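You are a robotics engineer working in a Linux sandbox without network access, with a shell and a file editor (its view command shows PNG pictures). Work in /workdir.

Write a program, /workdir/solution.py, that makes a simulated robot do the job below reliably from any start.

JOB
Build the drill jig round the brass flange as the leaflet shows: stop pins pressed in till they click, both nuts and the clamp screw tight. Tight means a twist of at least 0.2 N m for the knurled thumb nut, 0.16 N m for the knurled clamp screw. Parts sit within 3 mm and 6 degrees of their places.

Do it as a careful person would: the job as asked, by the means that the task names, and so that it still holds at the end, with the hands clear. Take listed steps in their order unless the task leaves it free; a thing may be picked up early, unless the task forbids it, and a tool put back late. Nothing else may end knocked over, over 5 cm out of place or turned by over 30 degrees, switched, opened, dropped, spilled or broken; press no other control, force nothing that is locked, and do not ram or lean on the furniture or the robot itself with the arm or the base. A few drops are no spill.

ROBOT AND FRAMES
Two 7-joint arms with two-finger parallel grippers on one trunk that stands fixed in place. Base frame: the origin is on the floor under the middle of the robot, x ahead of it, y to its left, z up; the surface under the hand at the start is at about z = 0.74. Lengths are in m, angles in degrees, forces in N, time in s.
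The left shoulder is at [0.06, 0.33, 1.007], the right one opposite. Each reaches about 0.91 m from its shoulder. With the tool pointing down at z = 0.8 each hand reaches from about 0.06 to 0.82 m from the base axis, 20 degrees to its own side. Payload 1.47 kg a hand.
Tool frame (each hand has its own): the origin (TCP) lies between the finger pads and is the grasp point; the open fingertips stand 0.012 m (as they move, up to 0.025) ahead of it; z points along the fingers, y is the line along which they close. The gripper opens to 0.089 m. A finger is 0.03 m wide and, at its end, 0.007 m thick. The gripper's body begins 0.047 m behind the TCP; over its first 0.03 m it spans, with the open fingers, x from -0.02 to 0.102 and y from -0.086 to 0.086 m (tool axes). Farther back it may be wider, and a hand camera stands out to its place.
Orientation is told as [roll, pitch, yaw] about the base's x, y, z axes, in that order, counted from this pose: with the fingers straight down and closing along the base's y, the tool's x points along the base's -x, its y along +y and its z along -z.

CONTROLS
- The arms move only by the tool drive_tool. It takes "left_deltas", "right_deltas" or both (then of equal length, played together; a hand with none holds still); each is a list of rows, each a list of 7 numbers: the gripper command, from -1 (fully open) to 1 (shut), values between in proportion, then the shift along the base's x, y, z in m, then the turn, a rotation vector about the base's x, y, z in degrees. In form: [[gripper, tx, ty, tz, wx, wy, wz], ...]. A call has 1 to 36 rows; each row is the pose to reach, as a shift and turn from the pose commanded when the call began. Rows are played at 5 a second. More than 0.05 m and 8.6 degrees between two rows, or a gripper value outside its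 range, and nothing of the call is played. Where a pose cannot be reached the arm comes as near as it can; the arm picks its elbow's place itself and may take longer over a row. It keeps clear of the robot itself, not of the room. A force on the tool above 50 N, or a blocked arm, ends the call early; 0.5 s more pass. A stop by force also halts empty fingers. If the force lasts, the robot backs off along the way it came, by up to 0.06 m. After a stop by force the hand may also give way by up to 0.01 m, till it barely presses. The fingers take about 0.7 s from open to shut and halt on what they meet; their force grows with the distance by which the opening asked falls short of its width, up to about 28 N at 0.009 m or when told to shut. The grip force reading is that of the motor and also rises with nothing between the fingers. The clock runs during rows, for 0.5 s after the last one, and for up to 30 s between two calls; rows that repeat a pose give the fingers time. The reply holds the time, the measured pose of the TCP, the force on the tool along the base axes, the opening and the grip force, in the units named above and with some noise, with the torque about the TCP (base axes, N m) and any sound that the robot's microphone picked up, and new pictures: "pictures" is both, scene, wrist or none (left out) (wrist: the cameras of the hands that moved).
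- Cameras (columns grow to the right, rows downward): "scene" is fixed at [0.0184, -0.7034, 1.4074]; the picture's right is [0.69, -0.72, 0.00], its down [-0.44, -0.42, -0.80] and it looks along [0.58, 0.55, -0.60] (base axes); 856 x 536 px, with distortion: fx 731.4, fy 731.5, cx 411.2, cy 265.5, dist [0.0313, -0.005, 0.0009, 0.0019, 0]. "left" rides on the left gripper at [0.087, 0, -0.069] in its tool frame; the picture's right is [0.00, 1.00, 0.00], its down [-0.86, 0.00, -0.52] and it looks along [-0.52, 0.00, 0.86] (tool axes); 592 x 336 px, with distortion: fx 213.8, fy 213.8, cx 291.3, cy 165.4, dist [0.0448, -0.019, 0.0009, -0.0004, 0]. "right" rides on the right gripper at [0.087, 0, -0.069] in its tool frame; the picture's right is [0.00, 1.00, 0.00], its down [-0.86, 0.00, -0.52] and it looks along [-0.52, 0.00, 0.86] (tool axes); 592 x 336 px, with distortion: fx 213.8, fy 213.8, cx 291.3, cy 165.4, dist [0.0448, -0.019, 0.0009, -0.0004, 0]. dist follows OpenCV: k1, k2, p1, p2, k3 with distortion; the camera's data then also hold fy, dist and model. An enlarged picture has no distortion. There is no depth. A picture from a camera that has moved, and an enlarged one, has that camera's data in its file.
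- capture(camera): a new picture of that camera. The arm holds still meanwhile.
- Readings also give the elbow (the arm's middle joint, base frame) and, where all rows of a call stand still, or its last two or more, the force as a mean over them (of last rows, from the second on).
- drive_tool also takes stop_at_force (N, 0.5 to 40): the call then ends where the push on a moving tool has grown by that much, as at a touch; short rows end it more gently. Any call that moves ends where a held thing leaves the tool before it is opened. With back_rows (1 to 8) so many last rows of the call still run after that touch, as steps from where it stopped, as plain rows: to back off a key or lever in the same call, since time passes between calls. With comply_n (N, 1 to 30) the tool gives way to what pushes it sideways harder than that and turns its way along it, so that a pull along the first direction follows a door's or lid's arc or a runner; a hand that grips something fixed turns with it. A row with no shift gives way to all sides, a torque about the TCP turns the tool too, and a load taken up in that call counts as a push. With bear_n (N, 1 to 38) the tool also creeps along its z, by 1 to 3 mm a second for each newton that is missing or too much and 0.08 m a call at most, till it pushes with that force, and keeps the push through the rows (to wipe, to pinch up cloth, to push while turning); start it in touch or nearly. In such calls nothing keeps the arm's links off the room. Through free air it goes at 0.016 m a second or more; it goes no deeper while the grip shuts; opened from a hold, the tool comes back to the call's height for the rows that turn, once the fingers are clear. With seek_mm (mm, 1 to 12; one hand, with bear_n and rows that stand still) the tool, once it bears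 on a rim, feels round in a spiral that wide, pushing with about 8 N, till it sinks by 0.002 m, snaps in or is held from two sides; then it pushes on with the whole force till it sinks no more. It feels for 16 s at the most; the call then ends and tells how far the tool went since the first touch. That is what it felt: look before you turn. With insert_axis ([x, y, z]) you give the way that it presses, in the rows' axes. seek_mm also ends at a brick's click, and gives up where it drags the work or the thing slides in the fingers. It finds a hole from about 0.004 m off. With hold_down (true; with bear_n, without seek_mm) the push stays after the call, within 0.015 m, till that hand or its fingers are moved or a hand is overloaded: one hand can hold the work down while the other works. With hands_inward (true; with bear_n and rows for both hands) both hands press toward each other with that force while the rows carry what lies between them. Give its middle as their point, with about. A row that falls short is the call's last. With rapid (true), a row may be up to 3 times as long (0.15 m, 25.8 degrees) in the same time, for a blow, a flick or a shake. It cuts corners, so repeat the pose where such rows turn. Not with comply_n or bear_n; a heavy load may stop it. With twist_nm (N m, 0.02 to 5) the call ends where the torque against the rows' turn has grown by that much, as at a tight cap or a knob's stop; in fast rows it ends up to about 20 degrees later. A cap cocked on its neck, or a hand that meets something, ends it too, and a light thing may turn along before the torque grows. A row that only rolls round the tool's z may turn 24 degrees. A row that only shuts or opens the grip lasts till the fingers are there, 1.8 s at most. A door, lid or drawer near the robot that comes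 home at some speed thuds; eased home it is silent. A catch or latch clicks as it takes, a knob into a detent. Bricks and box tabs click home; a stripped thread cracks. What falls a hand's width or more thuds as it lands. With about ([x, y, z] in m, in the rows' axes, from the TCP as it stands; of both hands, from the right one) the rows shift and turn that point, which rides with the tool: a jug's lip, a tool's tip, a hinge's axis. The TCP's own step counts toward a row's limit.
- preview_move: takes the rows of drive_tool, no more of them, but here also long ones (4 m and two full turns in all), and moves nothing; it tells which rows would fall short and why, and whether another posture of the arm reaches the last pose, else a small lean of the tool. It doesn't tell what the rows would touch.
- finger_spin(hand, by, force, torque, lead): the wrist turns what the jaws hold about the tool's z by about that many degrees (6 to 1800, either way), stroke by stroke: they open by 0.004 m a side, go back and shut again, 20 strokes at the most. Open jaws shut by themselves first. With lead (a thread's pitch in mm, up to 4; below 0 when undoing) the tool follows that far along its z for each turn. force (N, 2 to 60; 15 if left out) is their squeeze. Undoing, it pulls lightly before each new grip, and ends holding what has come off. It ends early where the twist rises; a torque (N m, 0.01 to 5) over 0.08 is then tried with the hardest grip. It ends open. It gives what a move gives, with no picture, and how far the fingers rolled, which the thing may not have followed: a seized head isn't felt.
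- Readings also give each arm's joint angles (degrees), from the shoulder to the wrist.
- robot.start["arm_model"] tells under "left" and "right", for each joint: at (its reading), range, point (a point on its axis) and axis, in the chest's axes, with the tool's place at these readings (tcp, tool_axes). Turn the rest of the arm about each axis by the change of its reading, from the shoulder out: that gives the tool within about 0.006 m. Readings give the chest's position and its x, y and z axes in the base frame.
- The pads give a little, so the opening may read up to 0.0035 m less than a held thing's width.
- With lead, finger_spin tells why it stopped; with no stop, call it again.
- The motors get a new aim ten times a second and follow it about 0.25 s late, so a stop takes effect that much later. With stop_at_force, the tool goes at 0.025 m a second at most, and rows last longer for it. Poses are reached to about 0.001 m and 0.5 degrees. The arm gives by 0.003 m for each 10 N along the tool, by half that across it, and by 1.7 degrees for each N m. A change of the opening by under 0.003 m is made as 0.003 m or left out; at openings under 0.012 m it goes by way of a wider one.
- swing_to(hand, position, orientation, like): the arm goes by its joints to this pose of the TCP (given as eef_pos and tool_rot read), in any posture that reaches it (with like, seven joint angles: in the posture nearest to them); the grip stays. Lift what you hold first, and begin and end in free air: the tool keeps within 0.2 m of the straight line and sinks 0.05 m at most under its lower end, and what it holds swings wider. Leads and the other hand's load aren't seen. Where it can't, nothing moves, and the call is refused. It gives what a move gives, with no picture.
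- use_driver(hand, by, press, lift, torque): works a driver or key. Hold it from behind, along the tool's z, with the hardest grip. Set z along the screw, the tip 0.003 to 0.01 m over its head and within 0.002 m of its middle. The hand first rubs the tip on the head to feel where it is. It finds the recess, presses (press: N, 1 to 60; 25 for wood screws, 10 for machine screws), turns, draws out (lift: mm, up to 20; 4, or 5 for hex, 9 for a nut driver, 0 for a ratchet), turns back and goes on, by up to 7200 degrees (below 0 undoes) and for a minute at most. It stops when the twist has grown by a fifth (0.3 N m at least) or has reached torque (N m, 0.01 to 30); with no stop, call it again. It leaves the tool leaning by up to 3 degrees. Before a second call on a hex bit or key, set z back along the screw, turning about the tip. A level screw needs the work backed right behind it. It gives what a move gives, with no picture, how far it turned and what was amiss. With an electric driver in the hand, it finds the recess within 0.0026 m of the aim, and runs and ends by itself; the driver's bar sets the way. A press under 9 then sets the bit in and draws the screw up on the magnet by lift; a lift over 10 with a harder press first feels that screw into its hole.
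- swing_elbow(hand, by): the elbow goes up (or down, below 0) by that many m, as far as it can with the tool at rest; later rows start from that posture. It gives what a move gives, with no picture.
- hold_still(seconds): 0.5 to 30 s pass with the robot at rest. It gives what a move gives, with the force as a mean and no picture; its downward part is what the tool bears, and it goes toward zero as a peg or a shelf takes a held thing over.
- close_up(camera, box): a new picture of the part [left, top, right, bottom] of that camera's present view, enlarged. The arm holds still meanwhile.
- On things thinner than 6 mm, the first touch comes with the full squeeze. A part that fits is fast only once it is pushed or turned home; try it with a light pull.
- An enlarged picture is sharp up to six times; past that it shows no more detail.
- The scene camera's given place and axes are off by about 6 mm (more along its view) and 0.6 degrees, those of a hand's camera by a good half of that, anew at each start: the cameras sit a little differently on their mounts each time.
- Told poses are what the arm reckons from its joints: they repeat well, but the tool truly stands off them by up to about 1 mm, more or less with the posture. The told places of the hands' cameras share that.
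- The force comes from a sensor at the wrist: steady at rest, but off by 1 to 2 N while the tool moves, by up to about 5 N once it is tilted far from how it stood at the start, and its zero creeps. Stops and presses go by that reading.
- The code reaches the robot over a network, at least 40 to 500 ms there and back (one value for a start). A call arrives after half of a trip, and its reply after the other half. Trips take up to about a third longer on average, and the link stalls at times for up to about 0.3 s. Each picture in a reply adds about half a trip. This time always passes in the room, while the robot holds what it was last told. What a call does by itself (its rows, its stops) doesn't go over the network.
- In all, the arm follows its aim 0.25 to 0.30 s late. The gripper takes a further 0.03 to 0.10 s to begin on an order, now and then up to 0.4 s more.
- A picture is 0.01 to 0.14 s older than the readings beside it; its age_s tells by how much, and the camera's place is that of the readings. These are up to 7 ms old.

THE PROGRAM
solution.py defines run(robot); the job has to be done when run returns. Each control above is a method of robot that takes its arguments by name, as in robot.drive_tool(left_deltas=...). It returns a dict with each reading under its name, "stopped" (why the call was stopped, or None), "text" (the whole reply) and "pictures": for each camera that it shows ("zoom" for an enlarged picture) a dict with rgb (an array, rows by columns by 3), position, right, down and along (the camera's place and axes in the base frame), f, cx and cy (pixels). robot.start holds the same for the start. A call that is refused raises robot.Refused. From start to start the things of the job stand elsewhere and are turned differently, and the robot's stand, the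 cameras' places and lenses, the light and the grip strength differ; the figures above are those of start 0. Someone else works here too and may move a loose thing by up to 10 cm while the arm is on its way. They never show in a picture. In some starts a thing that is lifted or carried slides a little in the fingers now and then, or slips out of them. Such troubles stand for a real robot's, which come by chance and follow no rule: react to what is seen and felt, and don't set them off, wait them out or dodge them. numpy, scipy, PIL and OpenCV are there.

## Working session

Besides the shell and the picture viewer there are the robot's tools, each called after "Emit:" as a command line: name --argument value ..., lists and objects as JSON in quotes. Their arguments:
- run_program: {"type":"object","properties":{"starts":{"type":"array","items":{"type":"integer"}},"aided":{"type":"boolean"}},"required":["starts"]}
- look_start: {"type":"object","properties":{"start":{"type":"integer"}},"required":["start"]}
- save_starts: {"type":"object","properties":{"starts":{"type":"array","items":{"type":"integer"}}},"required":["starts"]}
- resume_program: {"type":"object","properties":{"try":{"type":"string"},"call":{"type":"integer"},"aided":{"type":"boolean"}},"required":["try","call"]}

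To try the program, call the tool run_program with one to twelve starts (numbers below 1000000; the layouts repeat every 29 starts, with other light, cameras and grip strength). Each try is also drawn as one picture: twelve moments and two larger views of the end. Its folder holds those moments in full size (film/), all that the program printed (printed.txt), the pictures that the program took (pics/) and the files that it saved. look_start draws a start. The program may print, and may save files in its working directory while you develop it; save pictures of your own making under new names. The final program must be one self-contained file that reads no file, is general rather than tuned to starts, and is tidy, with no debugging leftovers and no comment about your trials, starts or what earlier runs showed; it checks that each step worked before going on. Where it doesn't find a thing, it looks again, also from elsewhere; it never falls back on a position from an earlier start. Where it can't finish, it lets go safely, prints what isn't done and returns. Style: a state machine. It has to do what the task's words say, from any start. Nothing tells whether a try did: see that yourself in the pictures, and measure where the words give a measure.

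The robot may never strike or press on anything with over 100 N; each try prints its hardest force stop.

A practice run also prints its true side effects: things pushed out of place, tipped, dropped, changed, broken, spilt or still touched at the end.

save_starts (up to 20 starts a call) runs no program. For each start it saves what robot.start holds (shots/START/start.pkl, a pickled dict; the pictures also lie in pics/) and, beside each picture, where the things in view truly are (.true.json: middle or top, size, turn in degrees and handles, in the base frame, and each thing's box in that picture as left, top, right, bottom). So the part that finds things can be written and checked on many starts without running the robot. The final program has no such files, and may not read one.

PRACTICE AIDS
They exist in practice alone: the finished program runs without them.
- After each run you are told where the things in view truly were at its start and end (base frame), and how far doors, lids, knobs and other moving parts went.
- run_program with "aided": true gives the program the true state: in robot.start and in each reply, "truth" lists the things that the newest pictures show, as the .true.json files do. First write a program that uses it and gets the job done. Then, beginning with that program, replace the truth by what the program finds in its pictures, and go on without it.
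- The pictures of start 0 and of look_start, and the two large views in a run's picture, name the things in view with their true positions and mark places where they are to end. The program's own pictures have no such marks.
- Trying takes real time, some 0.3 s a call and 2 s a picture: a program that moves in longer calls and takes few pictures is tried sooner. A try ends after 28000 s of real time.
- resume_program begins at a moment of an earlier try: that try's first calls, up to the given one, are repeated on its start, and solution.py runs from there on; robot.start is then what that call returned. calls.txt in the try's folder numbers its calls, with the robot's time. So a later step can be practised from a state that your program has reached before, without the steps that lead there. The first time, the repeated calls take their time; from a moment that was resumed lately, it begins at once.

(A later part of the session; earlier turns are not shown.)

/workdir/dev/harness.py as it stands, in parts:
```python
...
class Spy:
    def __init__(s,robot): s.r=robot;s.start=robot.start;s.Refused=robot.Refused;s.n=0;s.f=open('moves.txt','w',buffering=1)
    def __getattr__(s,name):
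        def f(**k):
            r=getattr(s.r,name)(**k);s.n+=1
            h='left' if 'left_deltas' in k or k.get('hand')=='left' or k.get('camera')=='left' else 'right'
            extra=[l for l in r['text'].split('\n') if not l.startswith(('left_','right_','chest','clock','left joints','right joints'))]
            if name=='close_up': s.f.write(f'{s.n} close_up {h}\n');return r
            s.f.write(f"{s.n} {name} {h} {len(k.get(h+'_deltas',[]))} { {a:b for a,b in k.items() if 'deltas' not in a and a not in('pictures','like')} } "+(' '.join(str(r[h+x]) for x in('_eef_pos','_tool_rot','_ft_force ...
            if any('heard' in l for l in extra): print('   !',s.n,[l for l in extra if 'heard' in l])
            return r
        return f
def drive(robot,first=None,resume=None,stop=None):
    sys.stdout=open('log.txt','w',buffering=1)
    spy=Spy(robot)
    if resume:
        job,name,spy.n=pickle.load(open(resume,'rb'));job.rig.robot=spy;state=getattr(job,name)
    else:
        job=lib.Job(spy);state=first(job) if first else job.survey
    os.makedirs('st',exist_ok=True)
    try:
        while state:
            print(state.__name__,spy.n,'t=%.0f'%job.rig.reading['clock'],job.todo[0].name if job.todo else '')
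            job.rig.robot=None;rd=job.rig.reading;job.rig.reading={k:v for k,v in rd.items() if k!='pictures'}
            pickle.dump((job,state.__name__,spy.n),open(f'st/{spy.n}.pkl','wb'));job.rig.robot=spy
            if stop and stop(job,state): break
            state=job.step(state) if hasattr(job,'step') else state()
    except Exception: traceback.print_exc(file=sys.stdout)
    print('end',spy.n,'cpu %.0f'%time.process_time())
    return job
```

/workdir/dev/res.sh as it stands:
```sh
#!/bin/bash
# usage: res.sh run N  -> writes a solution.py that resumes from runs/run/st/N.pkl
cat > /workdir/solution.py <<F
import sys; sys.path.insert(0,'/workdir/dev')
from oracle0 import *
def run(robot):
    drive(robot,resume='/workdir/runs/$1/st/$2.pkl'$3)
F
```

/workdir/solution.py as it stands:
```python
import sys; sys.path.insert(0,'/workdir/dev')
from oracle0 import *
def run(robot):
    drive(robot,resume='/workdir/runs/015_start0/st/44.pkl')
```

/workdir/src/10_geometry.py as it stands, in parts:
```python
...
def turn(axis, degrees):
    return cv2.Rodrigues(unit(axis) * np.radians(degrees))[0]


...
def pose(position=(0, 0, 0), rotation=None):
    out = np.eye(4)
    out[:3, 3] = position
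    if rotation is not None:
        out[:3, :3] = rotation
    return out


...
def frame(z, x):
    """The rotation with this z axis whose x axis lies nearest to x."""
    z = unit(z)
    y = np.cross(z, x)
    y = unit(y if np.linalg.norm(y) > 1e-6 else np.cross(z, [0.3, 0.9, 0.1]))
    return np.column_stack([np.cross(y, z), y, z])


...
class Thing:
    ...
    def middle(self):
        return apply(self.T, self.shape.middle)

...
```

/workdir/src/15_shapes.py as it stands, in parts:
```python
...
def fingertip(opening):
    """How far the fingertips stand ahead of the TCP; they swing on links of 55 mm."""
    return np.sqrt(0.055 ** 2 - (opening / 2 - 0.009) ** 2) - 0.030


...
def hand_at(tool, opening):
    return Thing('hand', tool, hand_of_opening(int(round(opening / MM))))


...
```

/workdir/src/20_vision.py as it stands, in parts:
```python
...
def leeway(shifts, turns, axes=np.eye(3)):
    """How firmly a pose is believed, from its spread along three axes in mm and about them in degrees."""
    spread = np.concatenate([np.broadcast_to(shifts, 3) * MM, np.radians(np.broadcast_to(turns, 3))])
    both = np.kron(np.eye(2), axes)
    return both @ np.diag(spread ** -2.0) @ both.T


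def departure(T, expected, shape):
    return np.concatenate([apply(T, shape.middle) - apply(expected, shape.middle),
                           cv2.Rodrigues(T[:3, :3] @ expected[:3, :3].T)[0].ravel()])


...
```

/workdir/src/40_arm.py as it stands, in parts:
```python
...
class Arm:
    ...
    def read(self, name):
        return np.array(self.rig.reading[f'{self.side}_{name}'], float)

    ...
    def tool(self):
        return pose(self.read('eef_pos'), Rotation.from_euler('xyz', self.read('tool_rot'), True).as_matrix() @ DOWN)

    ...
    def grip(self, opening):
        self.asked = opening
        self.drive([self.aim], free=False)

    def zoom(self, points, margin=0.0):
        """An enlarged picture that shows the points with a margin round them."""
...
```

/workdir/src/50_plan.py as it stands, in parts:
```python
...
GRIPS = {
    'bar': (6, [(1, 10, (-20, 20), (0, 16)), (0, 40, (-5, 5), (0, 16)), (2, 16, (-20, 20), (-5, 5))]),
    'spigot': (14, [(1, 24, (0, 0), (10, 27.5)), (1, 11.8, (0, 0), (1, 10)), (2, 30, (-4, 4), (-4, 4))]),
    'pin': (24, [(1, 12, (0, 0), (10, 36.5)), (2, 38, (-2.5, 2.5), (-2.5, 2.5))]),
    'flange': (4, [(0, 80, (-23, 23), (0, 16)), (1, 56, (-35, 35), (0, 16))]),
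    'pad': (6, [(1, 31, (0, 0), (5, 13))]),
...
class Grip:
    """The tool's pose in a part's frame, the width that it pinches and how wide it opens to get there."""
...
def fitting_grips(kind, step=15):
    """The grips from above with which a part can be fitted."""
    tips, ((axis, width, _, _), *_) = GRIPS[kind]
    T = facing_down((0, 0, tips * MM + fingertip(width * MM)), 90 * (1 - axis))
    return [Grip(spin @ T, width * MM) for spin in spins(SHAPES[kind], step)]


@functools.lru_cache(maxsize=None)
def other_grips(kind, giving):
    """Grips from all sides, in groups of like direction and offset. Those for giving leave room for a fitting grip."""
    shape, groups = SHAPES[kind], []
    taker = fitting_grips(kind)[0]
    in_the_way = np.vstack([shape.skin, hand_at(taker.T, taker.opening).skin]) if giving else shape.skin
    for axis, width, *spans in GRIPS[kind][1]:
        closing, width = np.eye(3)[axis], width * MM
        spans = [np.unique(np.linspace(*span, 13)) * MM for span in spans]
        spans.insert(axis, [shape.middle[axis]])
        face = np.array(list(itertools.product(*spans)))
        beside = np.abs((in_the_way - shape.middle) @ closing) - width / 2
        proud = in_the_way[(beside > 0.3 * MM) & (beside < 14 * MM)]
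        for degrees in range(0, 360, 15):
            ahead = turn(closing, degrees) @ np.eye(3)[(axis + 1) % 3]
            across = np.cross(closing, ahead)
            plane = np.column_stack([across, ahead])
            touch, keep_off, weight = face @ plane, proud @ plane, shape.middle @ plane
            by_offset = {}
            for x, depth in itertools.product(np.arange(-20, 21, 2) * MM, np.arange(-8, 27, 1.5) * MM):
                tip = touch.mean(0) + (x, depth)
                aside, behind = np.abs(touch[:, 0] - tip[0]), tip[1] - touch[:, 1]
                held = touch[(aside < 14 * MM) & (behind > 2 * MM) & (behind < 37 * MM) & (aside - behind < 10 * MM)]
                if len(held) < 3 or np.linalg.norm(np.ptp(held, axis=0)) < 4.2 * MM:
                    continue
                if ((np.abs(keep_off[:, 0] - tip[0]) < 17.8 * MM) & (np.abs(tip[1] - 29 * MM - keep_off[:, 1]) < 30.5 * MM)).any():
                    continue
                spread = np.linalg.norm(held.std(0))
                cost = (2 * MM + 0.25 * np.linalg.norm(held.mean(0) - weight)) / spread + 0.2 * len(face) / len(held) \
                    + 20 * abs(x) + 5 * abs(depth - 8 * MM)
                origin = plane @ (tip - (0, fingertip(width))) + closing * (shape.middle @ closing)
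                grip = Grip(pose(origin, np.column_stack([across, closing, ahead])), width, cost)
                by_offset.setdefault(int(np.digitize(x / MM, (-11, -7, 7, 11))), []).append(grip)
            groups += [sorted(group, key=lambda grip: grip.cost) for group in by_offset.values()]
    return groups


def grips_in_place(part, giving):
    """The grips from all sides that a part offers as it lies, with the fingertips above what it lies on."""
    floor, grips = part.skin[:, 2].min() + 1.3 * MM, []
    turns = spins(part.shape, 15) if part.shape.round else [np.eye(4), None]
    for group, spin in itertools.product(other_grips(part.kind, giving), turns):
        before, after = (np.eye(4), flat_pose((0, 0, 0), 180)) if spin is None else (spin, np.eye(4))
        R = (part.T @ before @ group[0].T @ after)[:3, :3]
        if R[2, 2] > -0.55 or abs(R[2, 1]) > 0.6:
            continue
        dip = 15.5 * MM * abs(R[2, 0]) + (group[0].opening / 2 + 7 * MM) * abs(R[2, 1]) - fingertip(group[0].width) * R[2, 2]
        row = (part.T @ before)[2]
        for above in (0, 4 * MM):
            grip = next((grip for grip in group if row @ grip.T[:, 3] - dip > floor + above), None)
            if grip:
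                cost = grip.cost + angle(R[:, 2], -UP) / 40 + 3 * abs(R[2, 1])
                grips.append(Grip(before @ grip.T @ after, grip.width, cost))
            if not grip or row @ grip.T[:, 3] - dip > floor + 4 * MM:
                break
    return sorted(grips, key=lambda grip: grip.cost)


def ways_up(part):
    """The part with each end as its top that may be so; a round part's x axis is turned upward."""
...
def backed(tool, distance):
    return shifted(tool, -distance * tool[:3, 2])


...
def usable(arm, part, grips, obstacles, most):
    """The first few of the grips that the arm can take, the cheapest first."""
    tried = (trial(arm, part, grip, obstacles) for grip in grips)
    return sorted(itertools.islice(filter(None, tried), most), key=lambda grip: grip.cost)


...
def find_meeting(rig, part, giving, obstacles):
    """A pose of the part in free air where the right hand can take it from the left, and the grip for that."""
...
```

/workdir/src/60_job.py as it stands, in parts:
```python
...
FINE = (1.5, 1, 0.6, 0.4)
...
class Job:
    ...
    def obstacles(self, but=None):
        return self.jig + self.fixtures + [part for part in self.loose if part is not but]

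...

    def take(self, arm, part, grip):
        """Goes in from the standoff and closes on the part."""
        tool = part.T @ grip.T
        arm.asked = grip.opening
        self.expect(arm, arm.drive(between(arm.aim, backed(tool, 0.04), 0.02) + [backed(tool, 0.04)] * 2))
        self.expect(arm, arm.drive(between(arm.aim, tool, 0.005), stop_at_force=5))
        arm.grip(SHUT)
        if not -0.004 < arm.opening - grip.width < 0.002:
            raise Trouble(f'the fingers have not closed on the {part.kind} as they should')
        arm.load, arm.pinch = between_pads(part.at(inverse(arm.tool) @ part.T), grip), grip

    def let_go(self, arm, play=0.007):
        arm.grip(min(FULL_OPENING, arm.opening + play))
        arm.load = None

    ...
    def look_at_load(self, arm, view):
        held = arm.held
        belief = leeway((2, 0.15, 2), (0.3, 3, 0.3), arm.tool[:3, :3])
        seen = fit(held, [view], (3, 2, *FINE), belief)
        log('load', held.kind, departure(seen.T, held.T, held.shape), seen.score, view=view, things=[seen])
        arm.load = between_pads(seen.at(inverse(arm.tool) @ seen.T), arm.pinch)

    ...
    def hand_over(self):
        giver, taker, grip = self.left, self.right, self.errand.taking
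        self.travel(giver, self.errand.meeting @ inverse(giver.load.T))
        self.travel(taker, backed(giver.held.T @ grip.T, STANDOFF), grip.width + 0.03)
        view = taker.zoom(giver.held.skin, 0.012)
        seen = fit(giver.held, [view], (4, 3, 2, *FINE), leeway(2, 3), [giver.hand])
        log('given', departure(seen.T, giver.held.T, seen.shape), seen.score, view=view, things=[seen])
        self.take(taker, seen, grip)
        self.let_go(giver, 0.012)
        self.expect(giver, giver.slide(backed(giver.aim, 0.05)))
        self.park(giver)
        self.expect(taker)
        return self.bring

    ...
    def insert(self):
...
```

Emit:
resume_program --try "015_start0" --call 44

```text
start 0: the program did not end by itself; ended at 19910 s after 9978 calls; force stops 0; side effects: jig spigot is still touched; picture: runs/016_start0/film.png
truly, at the start (base frame, m): jig base middle [0.545, -0.233, 0.78], turned -90.0 degrees; rest bar middle [0.579, 0.038, 0.748], turned -175.0 degrees; spacer pillar middle [0.611, -0.039, 0.778], turned -87.0 degrees; thick washer middle [0.496, -0.388, 0.774], turned -91.0 degrees; rest bar middle [0.656, -0.119, 0.748], turned -62.0 degrees; spacer pillar middle [0.413, -0.077, 0.76], turned 79.0 degrees; thick washer middle [0.494, -0.448, 0.774], turned -91.0 degrees; centre spigot middle [0.735, -0.128, 0.752], turned 180.0 degrees; brass flange middle [0.493, -0.065, 0.766], turned -23.0 degrees; clamp pad middle [0.523, 0.065, 0.747], turned -178.0 degrees; drill bush middle [0.647, -0.341, 0.749], turned 31.0 degrees; drill bush middle [0.39, -0.201, 0.754], turned 39.0 degrees; drill bush middle [0.64, -0.509, 0.754], turned -85.0 degrees; drill bush middle [0.461, -0.294, 0.754], turned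 20.0 degrees; bush plate middle [0.712, -0.237, 0.761], turned -100.0 degrees; stop pin middle [0.44, -0.145, 0.746], turned -22.0 degrees
truly, at the end (base frame, m): jig base middle [0.545, -0.233, 0.78], turned -90.0 degrees; rest bar middle [0.526, -0.233, 0.762], turned -90.0 degrees; spacer pillar middle [0.611, -0.039, 0.778], turned -87.0 degrees; thick washer middle [0.496, -0.388, 0.774], turned -91.0 degrees; rest bar middle [0.565, -0.233, 0.762], turned 89.0 degrees; spacer pillar middle [0.413, -0.077, 0.76], turned 79.0 degrees; thick washer middle [0.494, -0.448, 0.774], turned -91.0 degrees; centre spigot middle [0.385, 0.02, 0.752], turned -105.0 degrees; brass flange middle [0.493, -0.065, 0.766], turned -23.0 degrees; clamp pad middle [0.523, 0.065, 0.747], turned -178.0 degrees; drill bush middle [0.647, -0.341, 0.749], turned 31.0 degrees; drill bush middle [0.39, -0.201, 0.754], turned 39.0 degrees; drill bush middle [0.64, -0.509, 0.754], turned -85.0 degrees; drill bush middle [0.461, -0.294, 0.754], turned 20.0 degrees; bush plate middle [0.712, -0.237, 0.761], turned -100.0 degrees; stop pin middle [0.44, -0.145, 0.746], turned -22.0 degrees
```

```bash
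cd /workdir; head -60 runs/016_start0/log.txt; du -sh runs/016_start0; df -h /workdir | tail -1
```

```text
choose 44 t=65 rest bar 2
   relay_errand rest bar 2 left 10.91 [0.579, 0.038, 0.748] 
fetch 44 t=65 rest bar 2
   part [-0.0, 0.5, -0.5, -0.4, -0.1, 0.0] 0.57 o000
set_down 53 t=86 rest bar 2
   load bar [-0.3, 3.9, -5.1, -1.2, -0.1, 0.1] 0.80 o001
choose 60 t=95 rest bar 2
   direct_errand rest bar 2 right 61.7mm [0.3848, 0.0199, 0.748] 
fetch 60 t=95 rest bar 2
   part [0.5, -4.1, -0.5, 0.2, -1.3, -0.2] 0.57 o002
bring 69 t=110 rest bar 2
   load bar [-0.0, -1.3, -1.6, -0.2, 0.1, 0.0] 0.73 o003
   base [0.0, 0.1, 0.2, -0.0, -0.0, -0.1] 0.84 o004
   load bar [-0.2, 0.0, 0.2, -0.2, -0.1, 0.3] 0.79 o005
   base [-0.1, -0.1, -0.2, -0.0, 0.0, 0.0] 0.80 o006
insert 76 t=116 rest bar 2
   down 0.9mm [0.2, -0.7, 0.5] [0.2, -0.5, 0.9]mm 
check 80 t=123 rest bar 2
   seated [0.3, -0.5, -1.0, 1.5, 0.8, -0.1] 0.82 o007
choose 82 t=124 spigot
   relay_errand spigot right 9.44 [0.735, -0.128, 0.752] 
fetch 82 t=124 spigot
   part [0.3, 0.2, 0.1, -0.1, 0.0, -0.2] 0.75 o008
set_down 89 t=152 spigot
   load spigot [0.2, -0.1, -0.5, 0.4, -0.0, 0.2] 0.83 o009
choose 96 t=162 spigot
   relay_errand spigot right 8.80 [0.3852, 0.0198, 0.752] 
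fetch 96 t=162 spigot
   part [-1.3, -0.6, 0.0, -0.0, 0.0, -3.7] 0.18 o010
set_down 103 t=180 spigot
   load spigot [0.2, -0.1, -0.1, 0.4, -0.0, 0.2] 0.82 o011
choose 110 t=188 spigot
   relay_errand spigot left 8.78 [0.3356, -0.1048, 0.752] 
fetch 110 t=188 spigot
   part [-2.6, 0.2, 0.2, 0.1, 0.0, 0.1] 0.74 o012
set_down 119 t=210 spigot
   load spigot [0.2, 0.7, -0.4, -0.3, 0.0, -0.2] 0.83 o013
choose 126 t=219 spigot
   relay_errand spigot right 8.81 [0.3851, 0.0199, 0.752] 
fetch 126 t=219 spigot
   part [3.1, -0.7, 0.0, -0.1, -0.0, -0.2] 0.71 o014
set_down 135 t=243 spigot
   load spigot [0.3, -0.1, 0.1, 0.5, -0.0, 0.2] 0.81 o015
choose 142 t=252 spigot
   relay_errand spigot left 8.78 [0.3358, -0.1048, 0.752] 
fetch 142 t=252 spigot
   part [-2.0, -0.0, 0.2, 0.1, 0.0, 0.2] 0.72 o016
set_down 151 t=276 spigot
   load spigot [0.4, 0.4, -0.6, -0.1, 0.0, -0.0] 0.81 o017
choose 158 t=284 spigot
   relay_errand spigot right 8.81 [0.3853, 0.0198, 0.752] 
fetch 158 t=284 spigot
   part [-0.3, -0.7, 0.1, -0.2, 0.0, 0.1] 0.73 o018
set_down 167 t=305 spigot
   load spigot [-0.2, 0.5, -0.2, 0.6, -0.0, -0.0] 0.84 o019
choose 174 t=314 spigot
   relay_errand spigot left 8.78 [0.3355, -0.1048, 0.752] 
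fetch 174 t=314 spigot
   part [-0.6, -0.5, 0.2, 0.0, -0.0, 0.1] 0.75 o020
set_down 183 t=336 spigot
8.3G	runs/016_start0
/dev/vda        252G   11G   72G  13% /
```

```bash
cd /workdir; mkdir -p tmp/keep016/pics tmp/keep016/st; cd runs/016_start0; ls pics | sort -n | head -80 | xargs -I{} cp pics/{} /workdir/tmp/keep016/pics/; for n in 44 82 96 110; do cp st/$n.pkl /workdir/tmp/keep016/st/; done; cp o00*.jpg o01*.jpg /workdir/tmp/keep016/; head -200 moves.txt > /workdir/tmp/keep016/moves.txt; find pics st -type f -delete; find . -maxdepth 1 -name 'o*.jpg' -delete; cp /workdir/tmp/keep016/st/* st/; cd /workdir; du -sh runs/016_start0
python - <<'E'
s=open('dev/harness.py').read()
s=s.replace("def drive(robot,first=None,resume=None,stop=None):","def drive(robot,first=None,resume=None,stop=None,real=1500,states=260):")
s=s.replace("    try:\n        while state:\n","    t0=time.time();seen={}\n    try:\n        while state:\n            key=(len(job.todo),state.__name__);seen[key]=seen.get(key,0)+1;states-=1\n            if time.time()-t0>real or states<0 or seen[key]>6: print('GUARD');break\n")
s=s.replace("            r=getattr(s.r,name)(**k);s.n+=1\n","            if time.time()-s.t0>s.limit: raise KeyboardInterrupt('guard')\n            r=getattr(s.r,name)(**k);s.n+=1\n")
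s=s.replace("s.n=0;s.f=open(","s.t0=time.time();s.limit=3600;s.n=0;s.f=open(")
s=s.replace("    spy=Spy(robot)\n","    spy=Spy(robot);spy.limit=real+200\n")
s=s.replace("except Exception: traceback","except BaseException: traceback")
s=s.replace("print('end',spy.n,'cpu %.0f'%time.process_time())","print('end',spy.n,'cpu %.0f real %.0f'%(time.process_time(),time.time()-t0))")
open('dev/harness.py','w').write(s)
E
cat > dev/t_b.py <<'E'
from oracle0 import *
job,name,n=pickle.load(open('/workdir/runs/016_start0/st/96.pkl','rb'))
p=[p for p in job.loose if p.kind=='spigot'][0];ob=job.obstacles(p)
print(len(other_grips('spigot',True)))
for end in ways_up(p):
    G=grips_in_place(end,True);print(len(G))
    U=usable(job.left,end,G,ob,8);print([(round(g.cost,1),g.width,(g.T[:3,3]*1000).round(1),g.T[:3,2].round(2)) for g in U])
    for g in U:
        giver=hand_at(g.T,g.width)
        print([(round(1e3*giver.gap(hand_at(t.T,t.opening).skin,0.002),1),round(1e3*giver.gap(hand_at(backed(t.T,0.012),t.opening).skin,0.012),1)) for t in fitting_grips('spigot',90)],find_meeting(job.rig,end,g,ob) is not None)
E
cd dev; python t_b.py; sed -n 1,75p /workdir/tmp/keep016/moves.txt | awk '{print $1,$2,$3,$4,$(NF-1)}' | tr '\n' ';'
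```

```text
33M	runs/016_start0
7
20
[(np.float64(0.8), 0.03, array([16.2, -0. , 15. ]), array([-1.,  0.,  0.])), (np.float64(0.8), 0.03, array([16.2, -0. , 15. ]), array([-1.,  0.,  0.])), (np.float64(0.9), 0.03, array([19.2, -0. , 15. ]), array([-1.,  0.,  0.])), (np.float64(0.9), 0.03, array([19.2, -0. , 15. ]), array([-1.,  0.,  0.])), (np.float64(1.2), 0.03, array([18.5, -5. , 15. ]), array([-0.97,  0.26,  0.  ])), (np.float64(1.2), 0.03, array([18.5, -5. , 15. ]), array([-0.97,  0.26,  0.  ])), (np.float64(1.4), 0.03, array([18.5,  5. , 15. ]), array([-0.97, -0.26,  0.  ])), (np.float64(1.4), 0.03, array([18.5,  5. , 15. ]), array([-0.97, -0.26,  0.  ]))]
[(2.0, np.float64(2.7)), (np.float64(-2.7), np.float64(-2.5)), (2.0, np.float64(2.7)), (np.float64(-2.7), np.float64(-2.5))] False
[(2.0, np.float64(2.7)), (np.float64(-2.7), np.float64(-2.5)), (2.0, np.float64(2.7)), (np.float64(-2.7), np.float64(-2.5))] False
[(2.0, np.float64(2.7)), (np.float64(-2.7), np.float64(-2.5)), (2.0, np.float64(2.7)), (np.float64(-2.7), np.float64(-2.5))] False
[(2.0, np.float64(2.7)), (np.float64(-2.7), np.float64(-2.5)), (2.0, np.float64(2.7)), (np.float64(-2.7), np.float64(-2.5))] False
[(np.float64(-2.2), np.float64(-2.2)), (np.float64(-2.7), np.float64(-2.5)), (np.float64(-2.2), np.float64(-2.2)), (np.float64(-2.7), np.float64(-2.5))] False
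[(np.float64(-2.2), np.float64(-2.2)), (np.float64(-2.7), np.float64(-2.5)), (np.float64(-2.2), np.float64(-2.2)), (np.float64(-2.7), np.float64(-2.5))] False
[(np.float64(-2.2), np.float64(-2.2)), (np.float64(-2.7), np.float64(-2.5)), (np.float64(-2.2), np.float64(-2.2)), (np.float64(-2.7), np.float64(-2.5))] False
[(np.float64(-2.2), np.float64(-2.2)), (np.float64(-2.7), np.float64(-2.5)), (np.float64(-2.2), np.float64(-2.2)), (np.float64(-2.7), np.float64(-2.5))] False
45 preview_move right 14 in;46 drive_tool right 15 t=74.7;47 preview_move left 12 in;48 drive_tool left 13 t=78.2;49 close_up left  close_up;50 drive_tool left 4 t=80.1;51 drive_tool left 9 t=82.6;52 drive_tool left 1 t=84.5;53 drive_tool left 5 t=86.2;54 preview_move left 11 in;55 drive_tool left 12 t=89.4;56 close_up left  close_up;57 drive_tool left 2 t=90.8;58 drive_tool left 5 t=92.5;59 drive_tool left 1 t=93.7;60 drive_tool left 2 t=94.8;61 preview_move left 13 in;62 drive_tool left 14 t=98.5;63 preview_move right 12 in;64 drive_tool right 13 t=102.2;65 close_up right  close_up;66 drive_tool right 4 t=104.0;67 drive_tool right 9 t=106.6;68 drive_tool right 1 t=107.7;69 drive_tool right 5 t=109.5;70 preview_move right 16 in;71 drive_tool right 17 t=113.9;72 close_up right  close_up;73 close_up right  close_up;74 drive_tool right 4 t=116.2;75 close_up right  close_up;76 close_up right  close_up;77 drive_tool right 2 t=118.0;78 drive_tool right 7 tool;79 drive_tool right 1 t=121.1;80 drive_tool right 4 t=122.6;81 drive_tool right 4 t=124.2;82 close_up right  close_up;83 preview_move right 6 in;84 drive_tool right 7 t=145.3;85 close_up right  close_up;86 drive_tool right 3 t=146.9;87 drive_tool right 8 t=149.2;88 drive_tool right 1 t=150.6;89 drive_tool right 5 t=152.3;90 preview_move right 15 in;91 drive_tool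 right 16 t=156.3;92 close_up right  close_up;93 drive_tool right 2 t=157.7;94 drive_tool right 5 tool;95 drive_tool right 1 t=160.8;96 drive_tool right 2 t=161.9;97 preview_move right 1 in;98 drive_tool right 2 t=172.6;99 close_up right  close_up;100 drive_tool right 3 t=174.2;101 drive_tool right 8 t=176.5;102 drive_tool right 1 t=177.7;103 drive_tool right 5 t=179.5;104 preview_move right 9 in;105 drive_tool right 10 t=182.3;106 close_up right  close_up;107 drive_tool right 2 t=183.8;108 drive_tool right 5 tool;109 drive_tool right 1 t=186.9;110 drive_tool right 3 t=188.2;111 preview_move right 16 in;112 drive_tool right 17 t=199.4;113 preview_move left 13 in;114 drive_tool left 14 t=203.1;115 close_up left  close_up;116 drive_tool left 3 t=204.8;117 drive_tool left 8 t=207.1;118 drive_tool left 1 t=208.2;119 drive_tool left 5 t=209.9;
```

```bash
cd /workdir; python - <<'E'
s=open('src/50_plan.py').read()
a=s.index('@functools.lru_cache(maxsize=None)\ndef other_grips');b=s.index('def grips_in_place')
s=s[:a]+'''@functools.lru_cache(maxsize=None)
def other_grips(kind, giving):
    """Grips from all sides, in groups of like direction and offset. Those for giving leave room for a fitting grip."""
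    shape, groups = SHAPES[kind], []
    taker = fitting_grips(kind)[0]
    in_the_way = np.vstack([shape.skin, hand_at(taker.T, taker.opening).skin]) if giving else shape.skin
    offsets = np.array(list(itertools.product(np.arange(-20, 21, 2), np.arange(-8, 27, 1.5))))
    sides = np.digitize(offsets[:, 0], (-11, -7, 7, 11))
    for axis, width, *spans in GRIPS[kind][1]:
        if giving and axis == 2 and shape.round:
            continue
        closing = np.eye(3)[axis]
        spans = [np.unique(np.linspace(*span, 13)) for span in spans]
        spans.insert(axis, [shape.middle[axis] / MM])
        face = np.array(list(itertools.product(*spans)))
        beside = np.abs((in_the_way - shape.middle) @ closing) / MM - width / 2
        proud = in_the_way[(beside > 0.3) & (beside < 14)] / MM
        for degrees in range(0, 360, 15):
            ahead = turn(closing, degrees) @ np.eye(3)[(axis + 1) % 3]
            across = np.cross(closing, ahead)
            plane = np.column_stack([across, ahead])
            touch, keep_off = face @ plane, np.unique((2 * proud @ plane).round(), axis=0) / 2
            tips = touch.mean(0) + offsets
            aside, behind = np.abs(touch[:, 0] - tips[:, :1]), tips[:, 1:] - touch[:, 1]
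            held = (aside < 14) & (behind > 2) & (behind < 37) & (aside - behind < 10)
            blocked = (np.abs(keep_off[:, 0] - tips[:, :1]) < 17.8) & (np.abs(tips[:, 1:] - 29 - keep_off[:, 1]) < 30.5)
            count = np.maximum(held.sum(1), 1)
            centres = held @ touch / count[:, None]
            spread = np.sqrt(np.maximum(held @ (touch ** 2).sum(1) / count - (centres ** 2).sum(1), 1e-6))
            costs = (2 + 0.25 * np.linalg.norm(centres - shape.middle @ plane / MM, axis=1)) / spread \\
                + 0.2 * len(face) / count + np.abs(offsets - (0, 8)) @ (0.02, 0.005) + 0.5 * (axis == 2)
            origins = (tips * MM - (0, fingertip(width * MM))) @ plane.T + closing * (shape.middle @ closing)
            order = [k for k in np.argsort(costs) if spread[k] > 1.25 and not blocked[k].any()]
            groups += [[Grip(pose(origins[k], np.column_stack([across, closing, ahead])), width * MM, costs[k])
                        for k in order if sides[k] == side] for side in range(5)]
    return [group for group in groups if group]


'''+s[b:]
open('src/50_plan.py','w').write(s)
E
cd dev; python t_b.py;  python t_plan.py
```

```text
7
8
[(np.float64(4.7), 0.011800000000000001, array([16.4,  0. , -8.5]), array([-1.,  0., -0.])), (np.float64(4.7), 0.011800000000000001, array([19.4,  0. , -8.5]), array([-1.,  0., -0.])), (np.float64(5.2), 0.011800000000000001, array([16.4, -0. , -8.5]), array([-1.,  0.,  0.])), (np.float64(5.2), 0.011800000000000001, array([19.4, -0. , -8.5]), array([-1.,  0.,  0.])), (np.float64(5.8), 0.011800000000000001, array([18.8,  5. , -8.5]), array([-0.97, -0.26, -0.  ])), (np.float64(5.9), 0.011800000000000001, array([18.8, -5. , -8.5]), array([-0.97,  0.26, -0.  ])), (np.float64(6.3), 0.011800000000000001, array([18.8, -5.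 , -8.5]), array([-0.97,  0.26,  0.  ]))]
[(2.0, 12.0), (2.0, 12.0), (np.float64(-0.6), np.float64(11.4)), (2.0, 12.0)] True
[(2.0, 12.0), (2.0, 12.0), (np.float64(-0.6), np.float64(11.4)), (2.0, 12.0)] True
[(2.0, 12.0), (2.0, 12.0), (2.0, 12.0), (2.0, 12.0)] True
[(2.0, 12.0), (2.0, 12.0), (2.0, 12.0), (2.0, 12.0)] True
[(2.0, 12.0), (2.0, 12.0), (np.float64(-0.6), np.float64(11.4)), (2.0, 12.0)] True
[(2.0, 12.0), (2.0, 12.0), (np.float64(-0.6), np.float64(11.4)), (2.0, 12.0)] True
[(2.0, 12.0), (2.0, 12.0), (2.0, 12.0), (2.0, 12.0)] True
pin 0.2 ('left', 'w', 12, 'cost', (4.94), 'z', ([-0.,  0., -1.]), 'in part', ([20.9, -0. ,  5.2]), 'meet', (([0.4  , 0.043, 0.827]), ([ 0.  , -0.71,  0.71])), 'spot', None)
pin 0.0 ('left', 'w', 12, 'cost', (5.03), 'z', ([-0., -0., -1.]), 'in part', ([20.9,  0. ,  5.3]), 'meet', (([0.4  , 0.043, 0.827]), ([ 0.  , -0.71,  0.71])), 'spot', None)
spigot 1.4 ('right', 'w', 24, 'cost', (9.43), 'z', ([-0., -0., -1.]), 'in part', ([16.4, -0. , 18.8]), 'meet', None, 'spot', (([ 0.41 , -0.015,  0.752]), ([ 0., -1.,  0.])))
bush 1.3 ('right', 'w', 21, 'cost', (10.02), 'z', ([-0.  , -0.09, -1.  ]), 'in part', ([17.4,  0. , 27.3]), 'meet', None, 'spot', (([ 0.41 , -0.044,  0.747]), ([0.  , 0.98, 0.17])))
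screw 0.6 ('right', 'w', 28, 'cost', (9.99), 'z', ([ 0.08, -0.08, -0.99]), 'in part', ([15.7,  0. , 33.6]), 'meet', None, 'spot', (([ 0.399, -0.041,  0.744]), ([0.66, 0.66, 0.37])))
screw 1.9 ('right', 'w', 14, 'cost', (9.37), 'z', ([ 0., -0., -1.]), 'in part', ([ 0. ,  0. , -3.3]), 'meet', None, 'spot', (([ 0.41 , -0.03 ,  0.774]), ([ 0., -0., -1.])))
spigot 1.4 ('left', 'w', 24, 'cost', (12.54), 'z', ([ 0.71, -0.  , -0.71]), 'in part', ([-22.6,   0. ,  30. ]), 'meet', None, 'spot', (([ 0.41, -0.03,  0.74]), ([0., 0., 1.])))
bar 0.5 ('left', 'w', 40, 'cost', (4.06), 'z', ([ 0., -0., -1.]), 'in part', ([ 0. , 21.4,  8. ]), 'meet', (([0.4  , 0.036, 0.834]), ([ 0.  , -0.71,  0.71])), 'spot', None)
flange 0.0 ('right', 'w', 80, 'cost', (0.08), 'z', ([ 0.,  0., -1.]), 'in part', ([ 0. ,  0. , 19.4]), 'meet', None, 'spot', None)
bar 0.6 ('left', 'w', 10, 'cost', (11.55), 'z', ([ 0.66,  0.24, -0.71]), 'in part', ([-5.2,  0. , 30.2]), 'meet', None, 'spot', (([ 0.41, -0.03,  0.74]), ([0., 0., 1.])))
pillar 2.5 ('right', 'w', 20, 'cost', (9.83), 'z', ([ 0.25,  0.04, -0.97]), 'in part', ([19.9,  0. , 18.8]), 'meet', None, 'spot', (([ 0.39 , -0.033,  0.75 ]), ([0.98, 0.17, 0.  ])))
```

```bash
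cd /workdir; python - <<'E'
s=open('src/60_job.py').read()
s=s.replace('''        belief = leeway((2, 0.15, 2), (0.3, 3, 0.3), arm.tool[:3, :3])
''','''        belief = leeway((0.3, 0.15, 2.5), (0.3, 3, 0.3), frame(arm.tool[:3, 1], UP)[:, [1, 2, 0]])
''')
s=s.replace('''        self.take(taker, seen, grip)
        self.let_go(giver, 0.012)''','''        self.take(taker, seen, grip, [view], [giver.hand])
        self.let_go(giver, 0.012)''')
s=s.replace('''    def take(self, arm, part, grip):''','''    def take(self, arm, part, grip, views=(), blockers=()):''')
s=s.replace('''        arm.grip(SHUT)
        if not -0.004''','''        if views:
            views = [*views, arm.zoom(part.skin, 0.006)]
            seen = fit(part, views, FINE, leeway(2, 2), blockers)
            log('stereo', departure(seen.T, part.T, seen.shape), seen.score, view=views[-1], things=[seen])
            part = seen
        arm.grip(SHUT)
        if not -0.004''')
open('src/60_job.py','w').write(s)
E
dev/res.sh 016_start0 96 ",real=1800"
```

```text
(no output)
```

Emit:
resume_program --try "016_start0" --call 96

```text
start 0: the program ran to its end; ended at 333 s after 119 calls; force stops 0; side effects: none; picture: runs/017_start0/film.png
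truly, at the start (base frame, m): jig base middle [0.545, -0.233, 0.78], turned -90.0 degrees; rest bar middle [0.579, 0.038, 0.748], turned -175.0 degrees; spacer pillar middle [0.611, -0.039, 0.778], turned -87.0 degrees; thick washer middle [0.496, -0.388, 0.774], turned -91.0 degrees; rest bar middle [0.656, -0.119, 0.748], turned -62.0 degrees; spacer pillar middle [0.413, -0.077, 0.76], turned 79.0 degrees; thick washer middle [0.494, -0.448, 0.774], turned -91.0 degrees; centre spigot middle [0.735, -0.128, 0.752], turned 180.0 degrees; brass flange middle [0.493, -0.065, 0.766], turned -23.0 degrees; clamp pad middle [0.523, 0.065, 0.747], turned -178.0 degrees; drill bush middle [0.647, -0.341, 0.749], turned 31.0 degrees; drill bush middle [0.39, -0.201, 0.754], turned 39.0 degrees; drill bush middle [0.64, -0.509, 0.754], turned -85.0 degrees; drill bush middle [0.461, -0.294, 0.754], turned 20.0 degrees; bush plate middle [0.712, -0.237, 0.761], turned -100.0 degrees; stop pin middle [0.44, -0.145, 0.746], turned -22.0 degrees
truly, at the end (base frame, m): jig base middle [0.545, -0.233, 0.78], turned -90.0 degrees; rest bar middle [0.526, -0.233, 0.762], turned -90.0 degrees; spacer pillar middle [0.611, -0.039, 0.778], turned -87.0 degrees; thick washer middle [0.496, -0.388, 0.774], turned -91.0 degrees; rest bar middle [0.565, -0.233, 0.762], turned 90.0 degrees; spacer pillar middle [0.413, -0.077, 0.76], turned 79.0 degrees; thick washer middle [0.494, -0.448, 0.774], turned -91.0 degrees; centre spigot middle [0.545, -0.233, 0.763], turned -106.0 degrees; brass flange middle [0.493, -0.065, 0.766], turned -23.0 degrees; clamp pad middle [0.523, 0.065, 0.747], turned -178.0 degrees; drill bush middle [0.647, -0.341, 0.749], turned 31.0 degrees;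 drill bush middle [0.39, -0.201, 0.754], turned 39.0 degrees; drill bush middle [0.64, -0.509, 0.754], turned -85.0 degrees; drill bush middle [0.461, -0.294, 0.754], turned 20.0 degrees; bush plate middle [0.712, -0.237, 0.761], turned -100.0 degrees; stop pin middle [0.58, -0.253, 0.767], turned 105.0 degrees
```

```bash
cd /workdir; cat runs/017_start0/log.txt
```

```text
fetch 96 t=162 spigot
   part [-1.1, -0.9, -0.0, 0.0, -0.0, -2.7] 0.19 o000
set_down 103 t=170 spigot
   load spigot [0.1, 0.2, 0.0, 0.0, -0.0, 0.1] 0.84 o001
choose 110 t=179 spigot
   giving_errand spigot left 7.68 [0.3357, -0.1046, 0.752] 
fetch 110 t=179 spigot
   part [-2.0, 0.5, 0.3, 0.1, -0.0, 0.1] 0.71 o002
hand_over 119 t=194 spigot
   given [-0.8, -0.4, -0.2, -0.1, -0.8, -0.8] 0.91 o003
   stereo [0.3, -0.3, 0.4, -0.3, 0.0, 0.0] 0.75 o004
bring 132 t=212 spigot
   load spigot [0.0, -0.2, -0.9, 0.6, 0.6, -0.0] 0.82 o005
   base [0.2, -0.1, 0.1, -0.0, 0.0, -0.0] 0.79 o006
   load spigot [-0.4, 0.0, -0.1, 0.7, -0.0, 0.0] 0.85 o007
   base [-0.5, 0.3, -0.1, 0.0, 0.0, 0.1] 0.76 o008
insert 139 t=217 spigot
   down 7.9mm [0.0, -1.0, 1.1] [-0.1, 0.1, 7.9]mm 
   wiggled 8.2mm [0.2, -0.1, 4.3] [-0.4, -0.7, 8.2]mm 
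   down 7.9mm [-0.3, -0.3, 0.4] [0.2, -0.1, 7.9]mm 
   wiggled 6.9mm [0.3, -0.7, 3.9] [0.4, 0.1, 6.9]mm 
   down 7.0mm [-0.5, -1.1, 0.8] [0.6, 0.1, 7.0]mm 
   wiggled 5.2mm [2.7, 0.3, -0.7] [-0.5, -0.3, 5.2]mm 
   down 1.4mm [0.3, -0.1, 0.7] [-0.3, -0.2, 1.4]mm 
   wiggled 0.2mm [2.1, 1.2, 3.5] [-0.1, 0.2, 0.2]mm 
check 154 t=245 spigot
   seated [-0.2, -0.3, 0.1, 0.0, 0.3, 0.0] 0.86 o009
choose 156 t=246 stop pin 1
   giving_errand stop pin 1 left 4.94 [0.44, -0.145, 0.746] 
fetch 156 t=246 stop pin 1
   part [0.1, -0.3, -0.1, -0.1, -0.2, 0.4] 0.83 o010
hand_over 165 t=260 stop pin 1
   given [-0.1, -0.3, -0.3, -0.3, 0.0, 0.0] 0.88 o011
   stereo [-0.3, 0.3, -0.4, 0.0, 0.0, 0.0] 0.84 o012
bring 178 t=281 stop pin 1
   load pin [0.2, -0.1, 0.1, 0.1, 0.2, -0.0] 0.77 o013
   base [0.3, -0.2, 0.0, -0.0, -0.0, -0.1] 0.79 o014
   load pin [0.1, 0.0, 0.3, 0.2, -0.2, 0.0] 0.76 o015
   base [-0.2, -0.0, 0.0, -0.0, -0.0, 0.1] 0.80 o016
insert 185 t=287 stop pin 1
   down 8.7mm [0.1, -0.3, 0.7] [0.7, 0.1, 8.7]mm 
   wiggled 8.4mm [0.3, -0.5, 3.0] [-0.1, -0.1, 8.4]mm 
   down 8.3mm [0.9, 0.1, 0.2] [0.0, -0.1, 8.3]mm 
   wiggled 7.8mm [0.0, 0.2, 4.1] [0.1, -0.0, 7.8]mm 
   down 7.8mm [0.3, -0.3, 0.5] [0.2, -0.0, 7.8]mm 
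   wiggled 7.7mm [1.6, -0.3, 3.2] [-0.2, -0.1, 7.7]mm 
   down 7.7mm [0.4, -0.1, 0.5] [0.0, -0.1, 7.7]mm 
   wiggled 7.5mm [0.3, 0.5, 3.9] [-0.2, 0.1, 7.5]mm 
   pushed 7.4mm [-1.0, 0.4, 7.6] [-0.2, 0.1, 7.4]mm 
   pushed 6.0mm [-0.7, 0.1, 8.9] [-0.7, -0.0, 6.0]mm 
   pushed 5.3mm [-1.1, -0.2, 14.1] [-0.8, 0.1, 5.3]mm 
press 204 t=318 stop pin 1
   pressed [0.1, 0.3, 6.1] [-0.2, -0.2, 5.5]mm False 
   pressed [-0.4, -0.2, 12.4] [-0.3, -0.1, 5.4]mm False 
   pressed [-1.0, -0.3, 18.2] [-0.5, 0.3, 4.6]mm False 
   ! 211 ['heard: snap']
   pressed [0.4, 0.4, 17.5] [-1.1, -0.5, 0.5]mm True 
check 213 t=331 stop pin 1
   seated [-0.5, -0.1, -0.5, 0.5, -0.7, -0.0] 0.82 o017
choose 215 t=332 stop pin 2
Traceback (most recent call last):
  File "/workdir/dev/harness.py", line 50, in drive
    state=job.step(state) if hasattr(job,'step') else state()
                                                      ~~~~~^^
  File "/workdir/src/60_job.py", line 171, in choose
    raise Trouble(f'no way to take a {self.seat.kind}')
lib.Trouble: no way to take a pin
end 215 cpu 5 real 260
```

```bash
cd /workdir; cp dev/survey1.py solution.py
```

```text
(no output)
```

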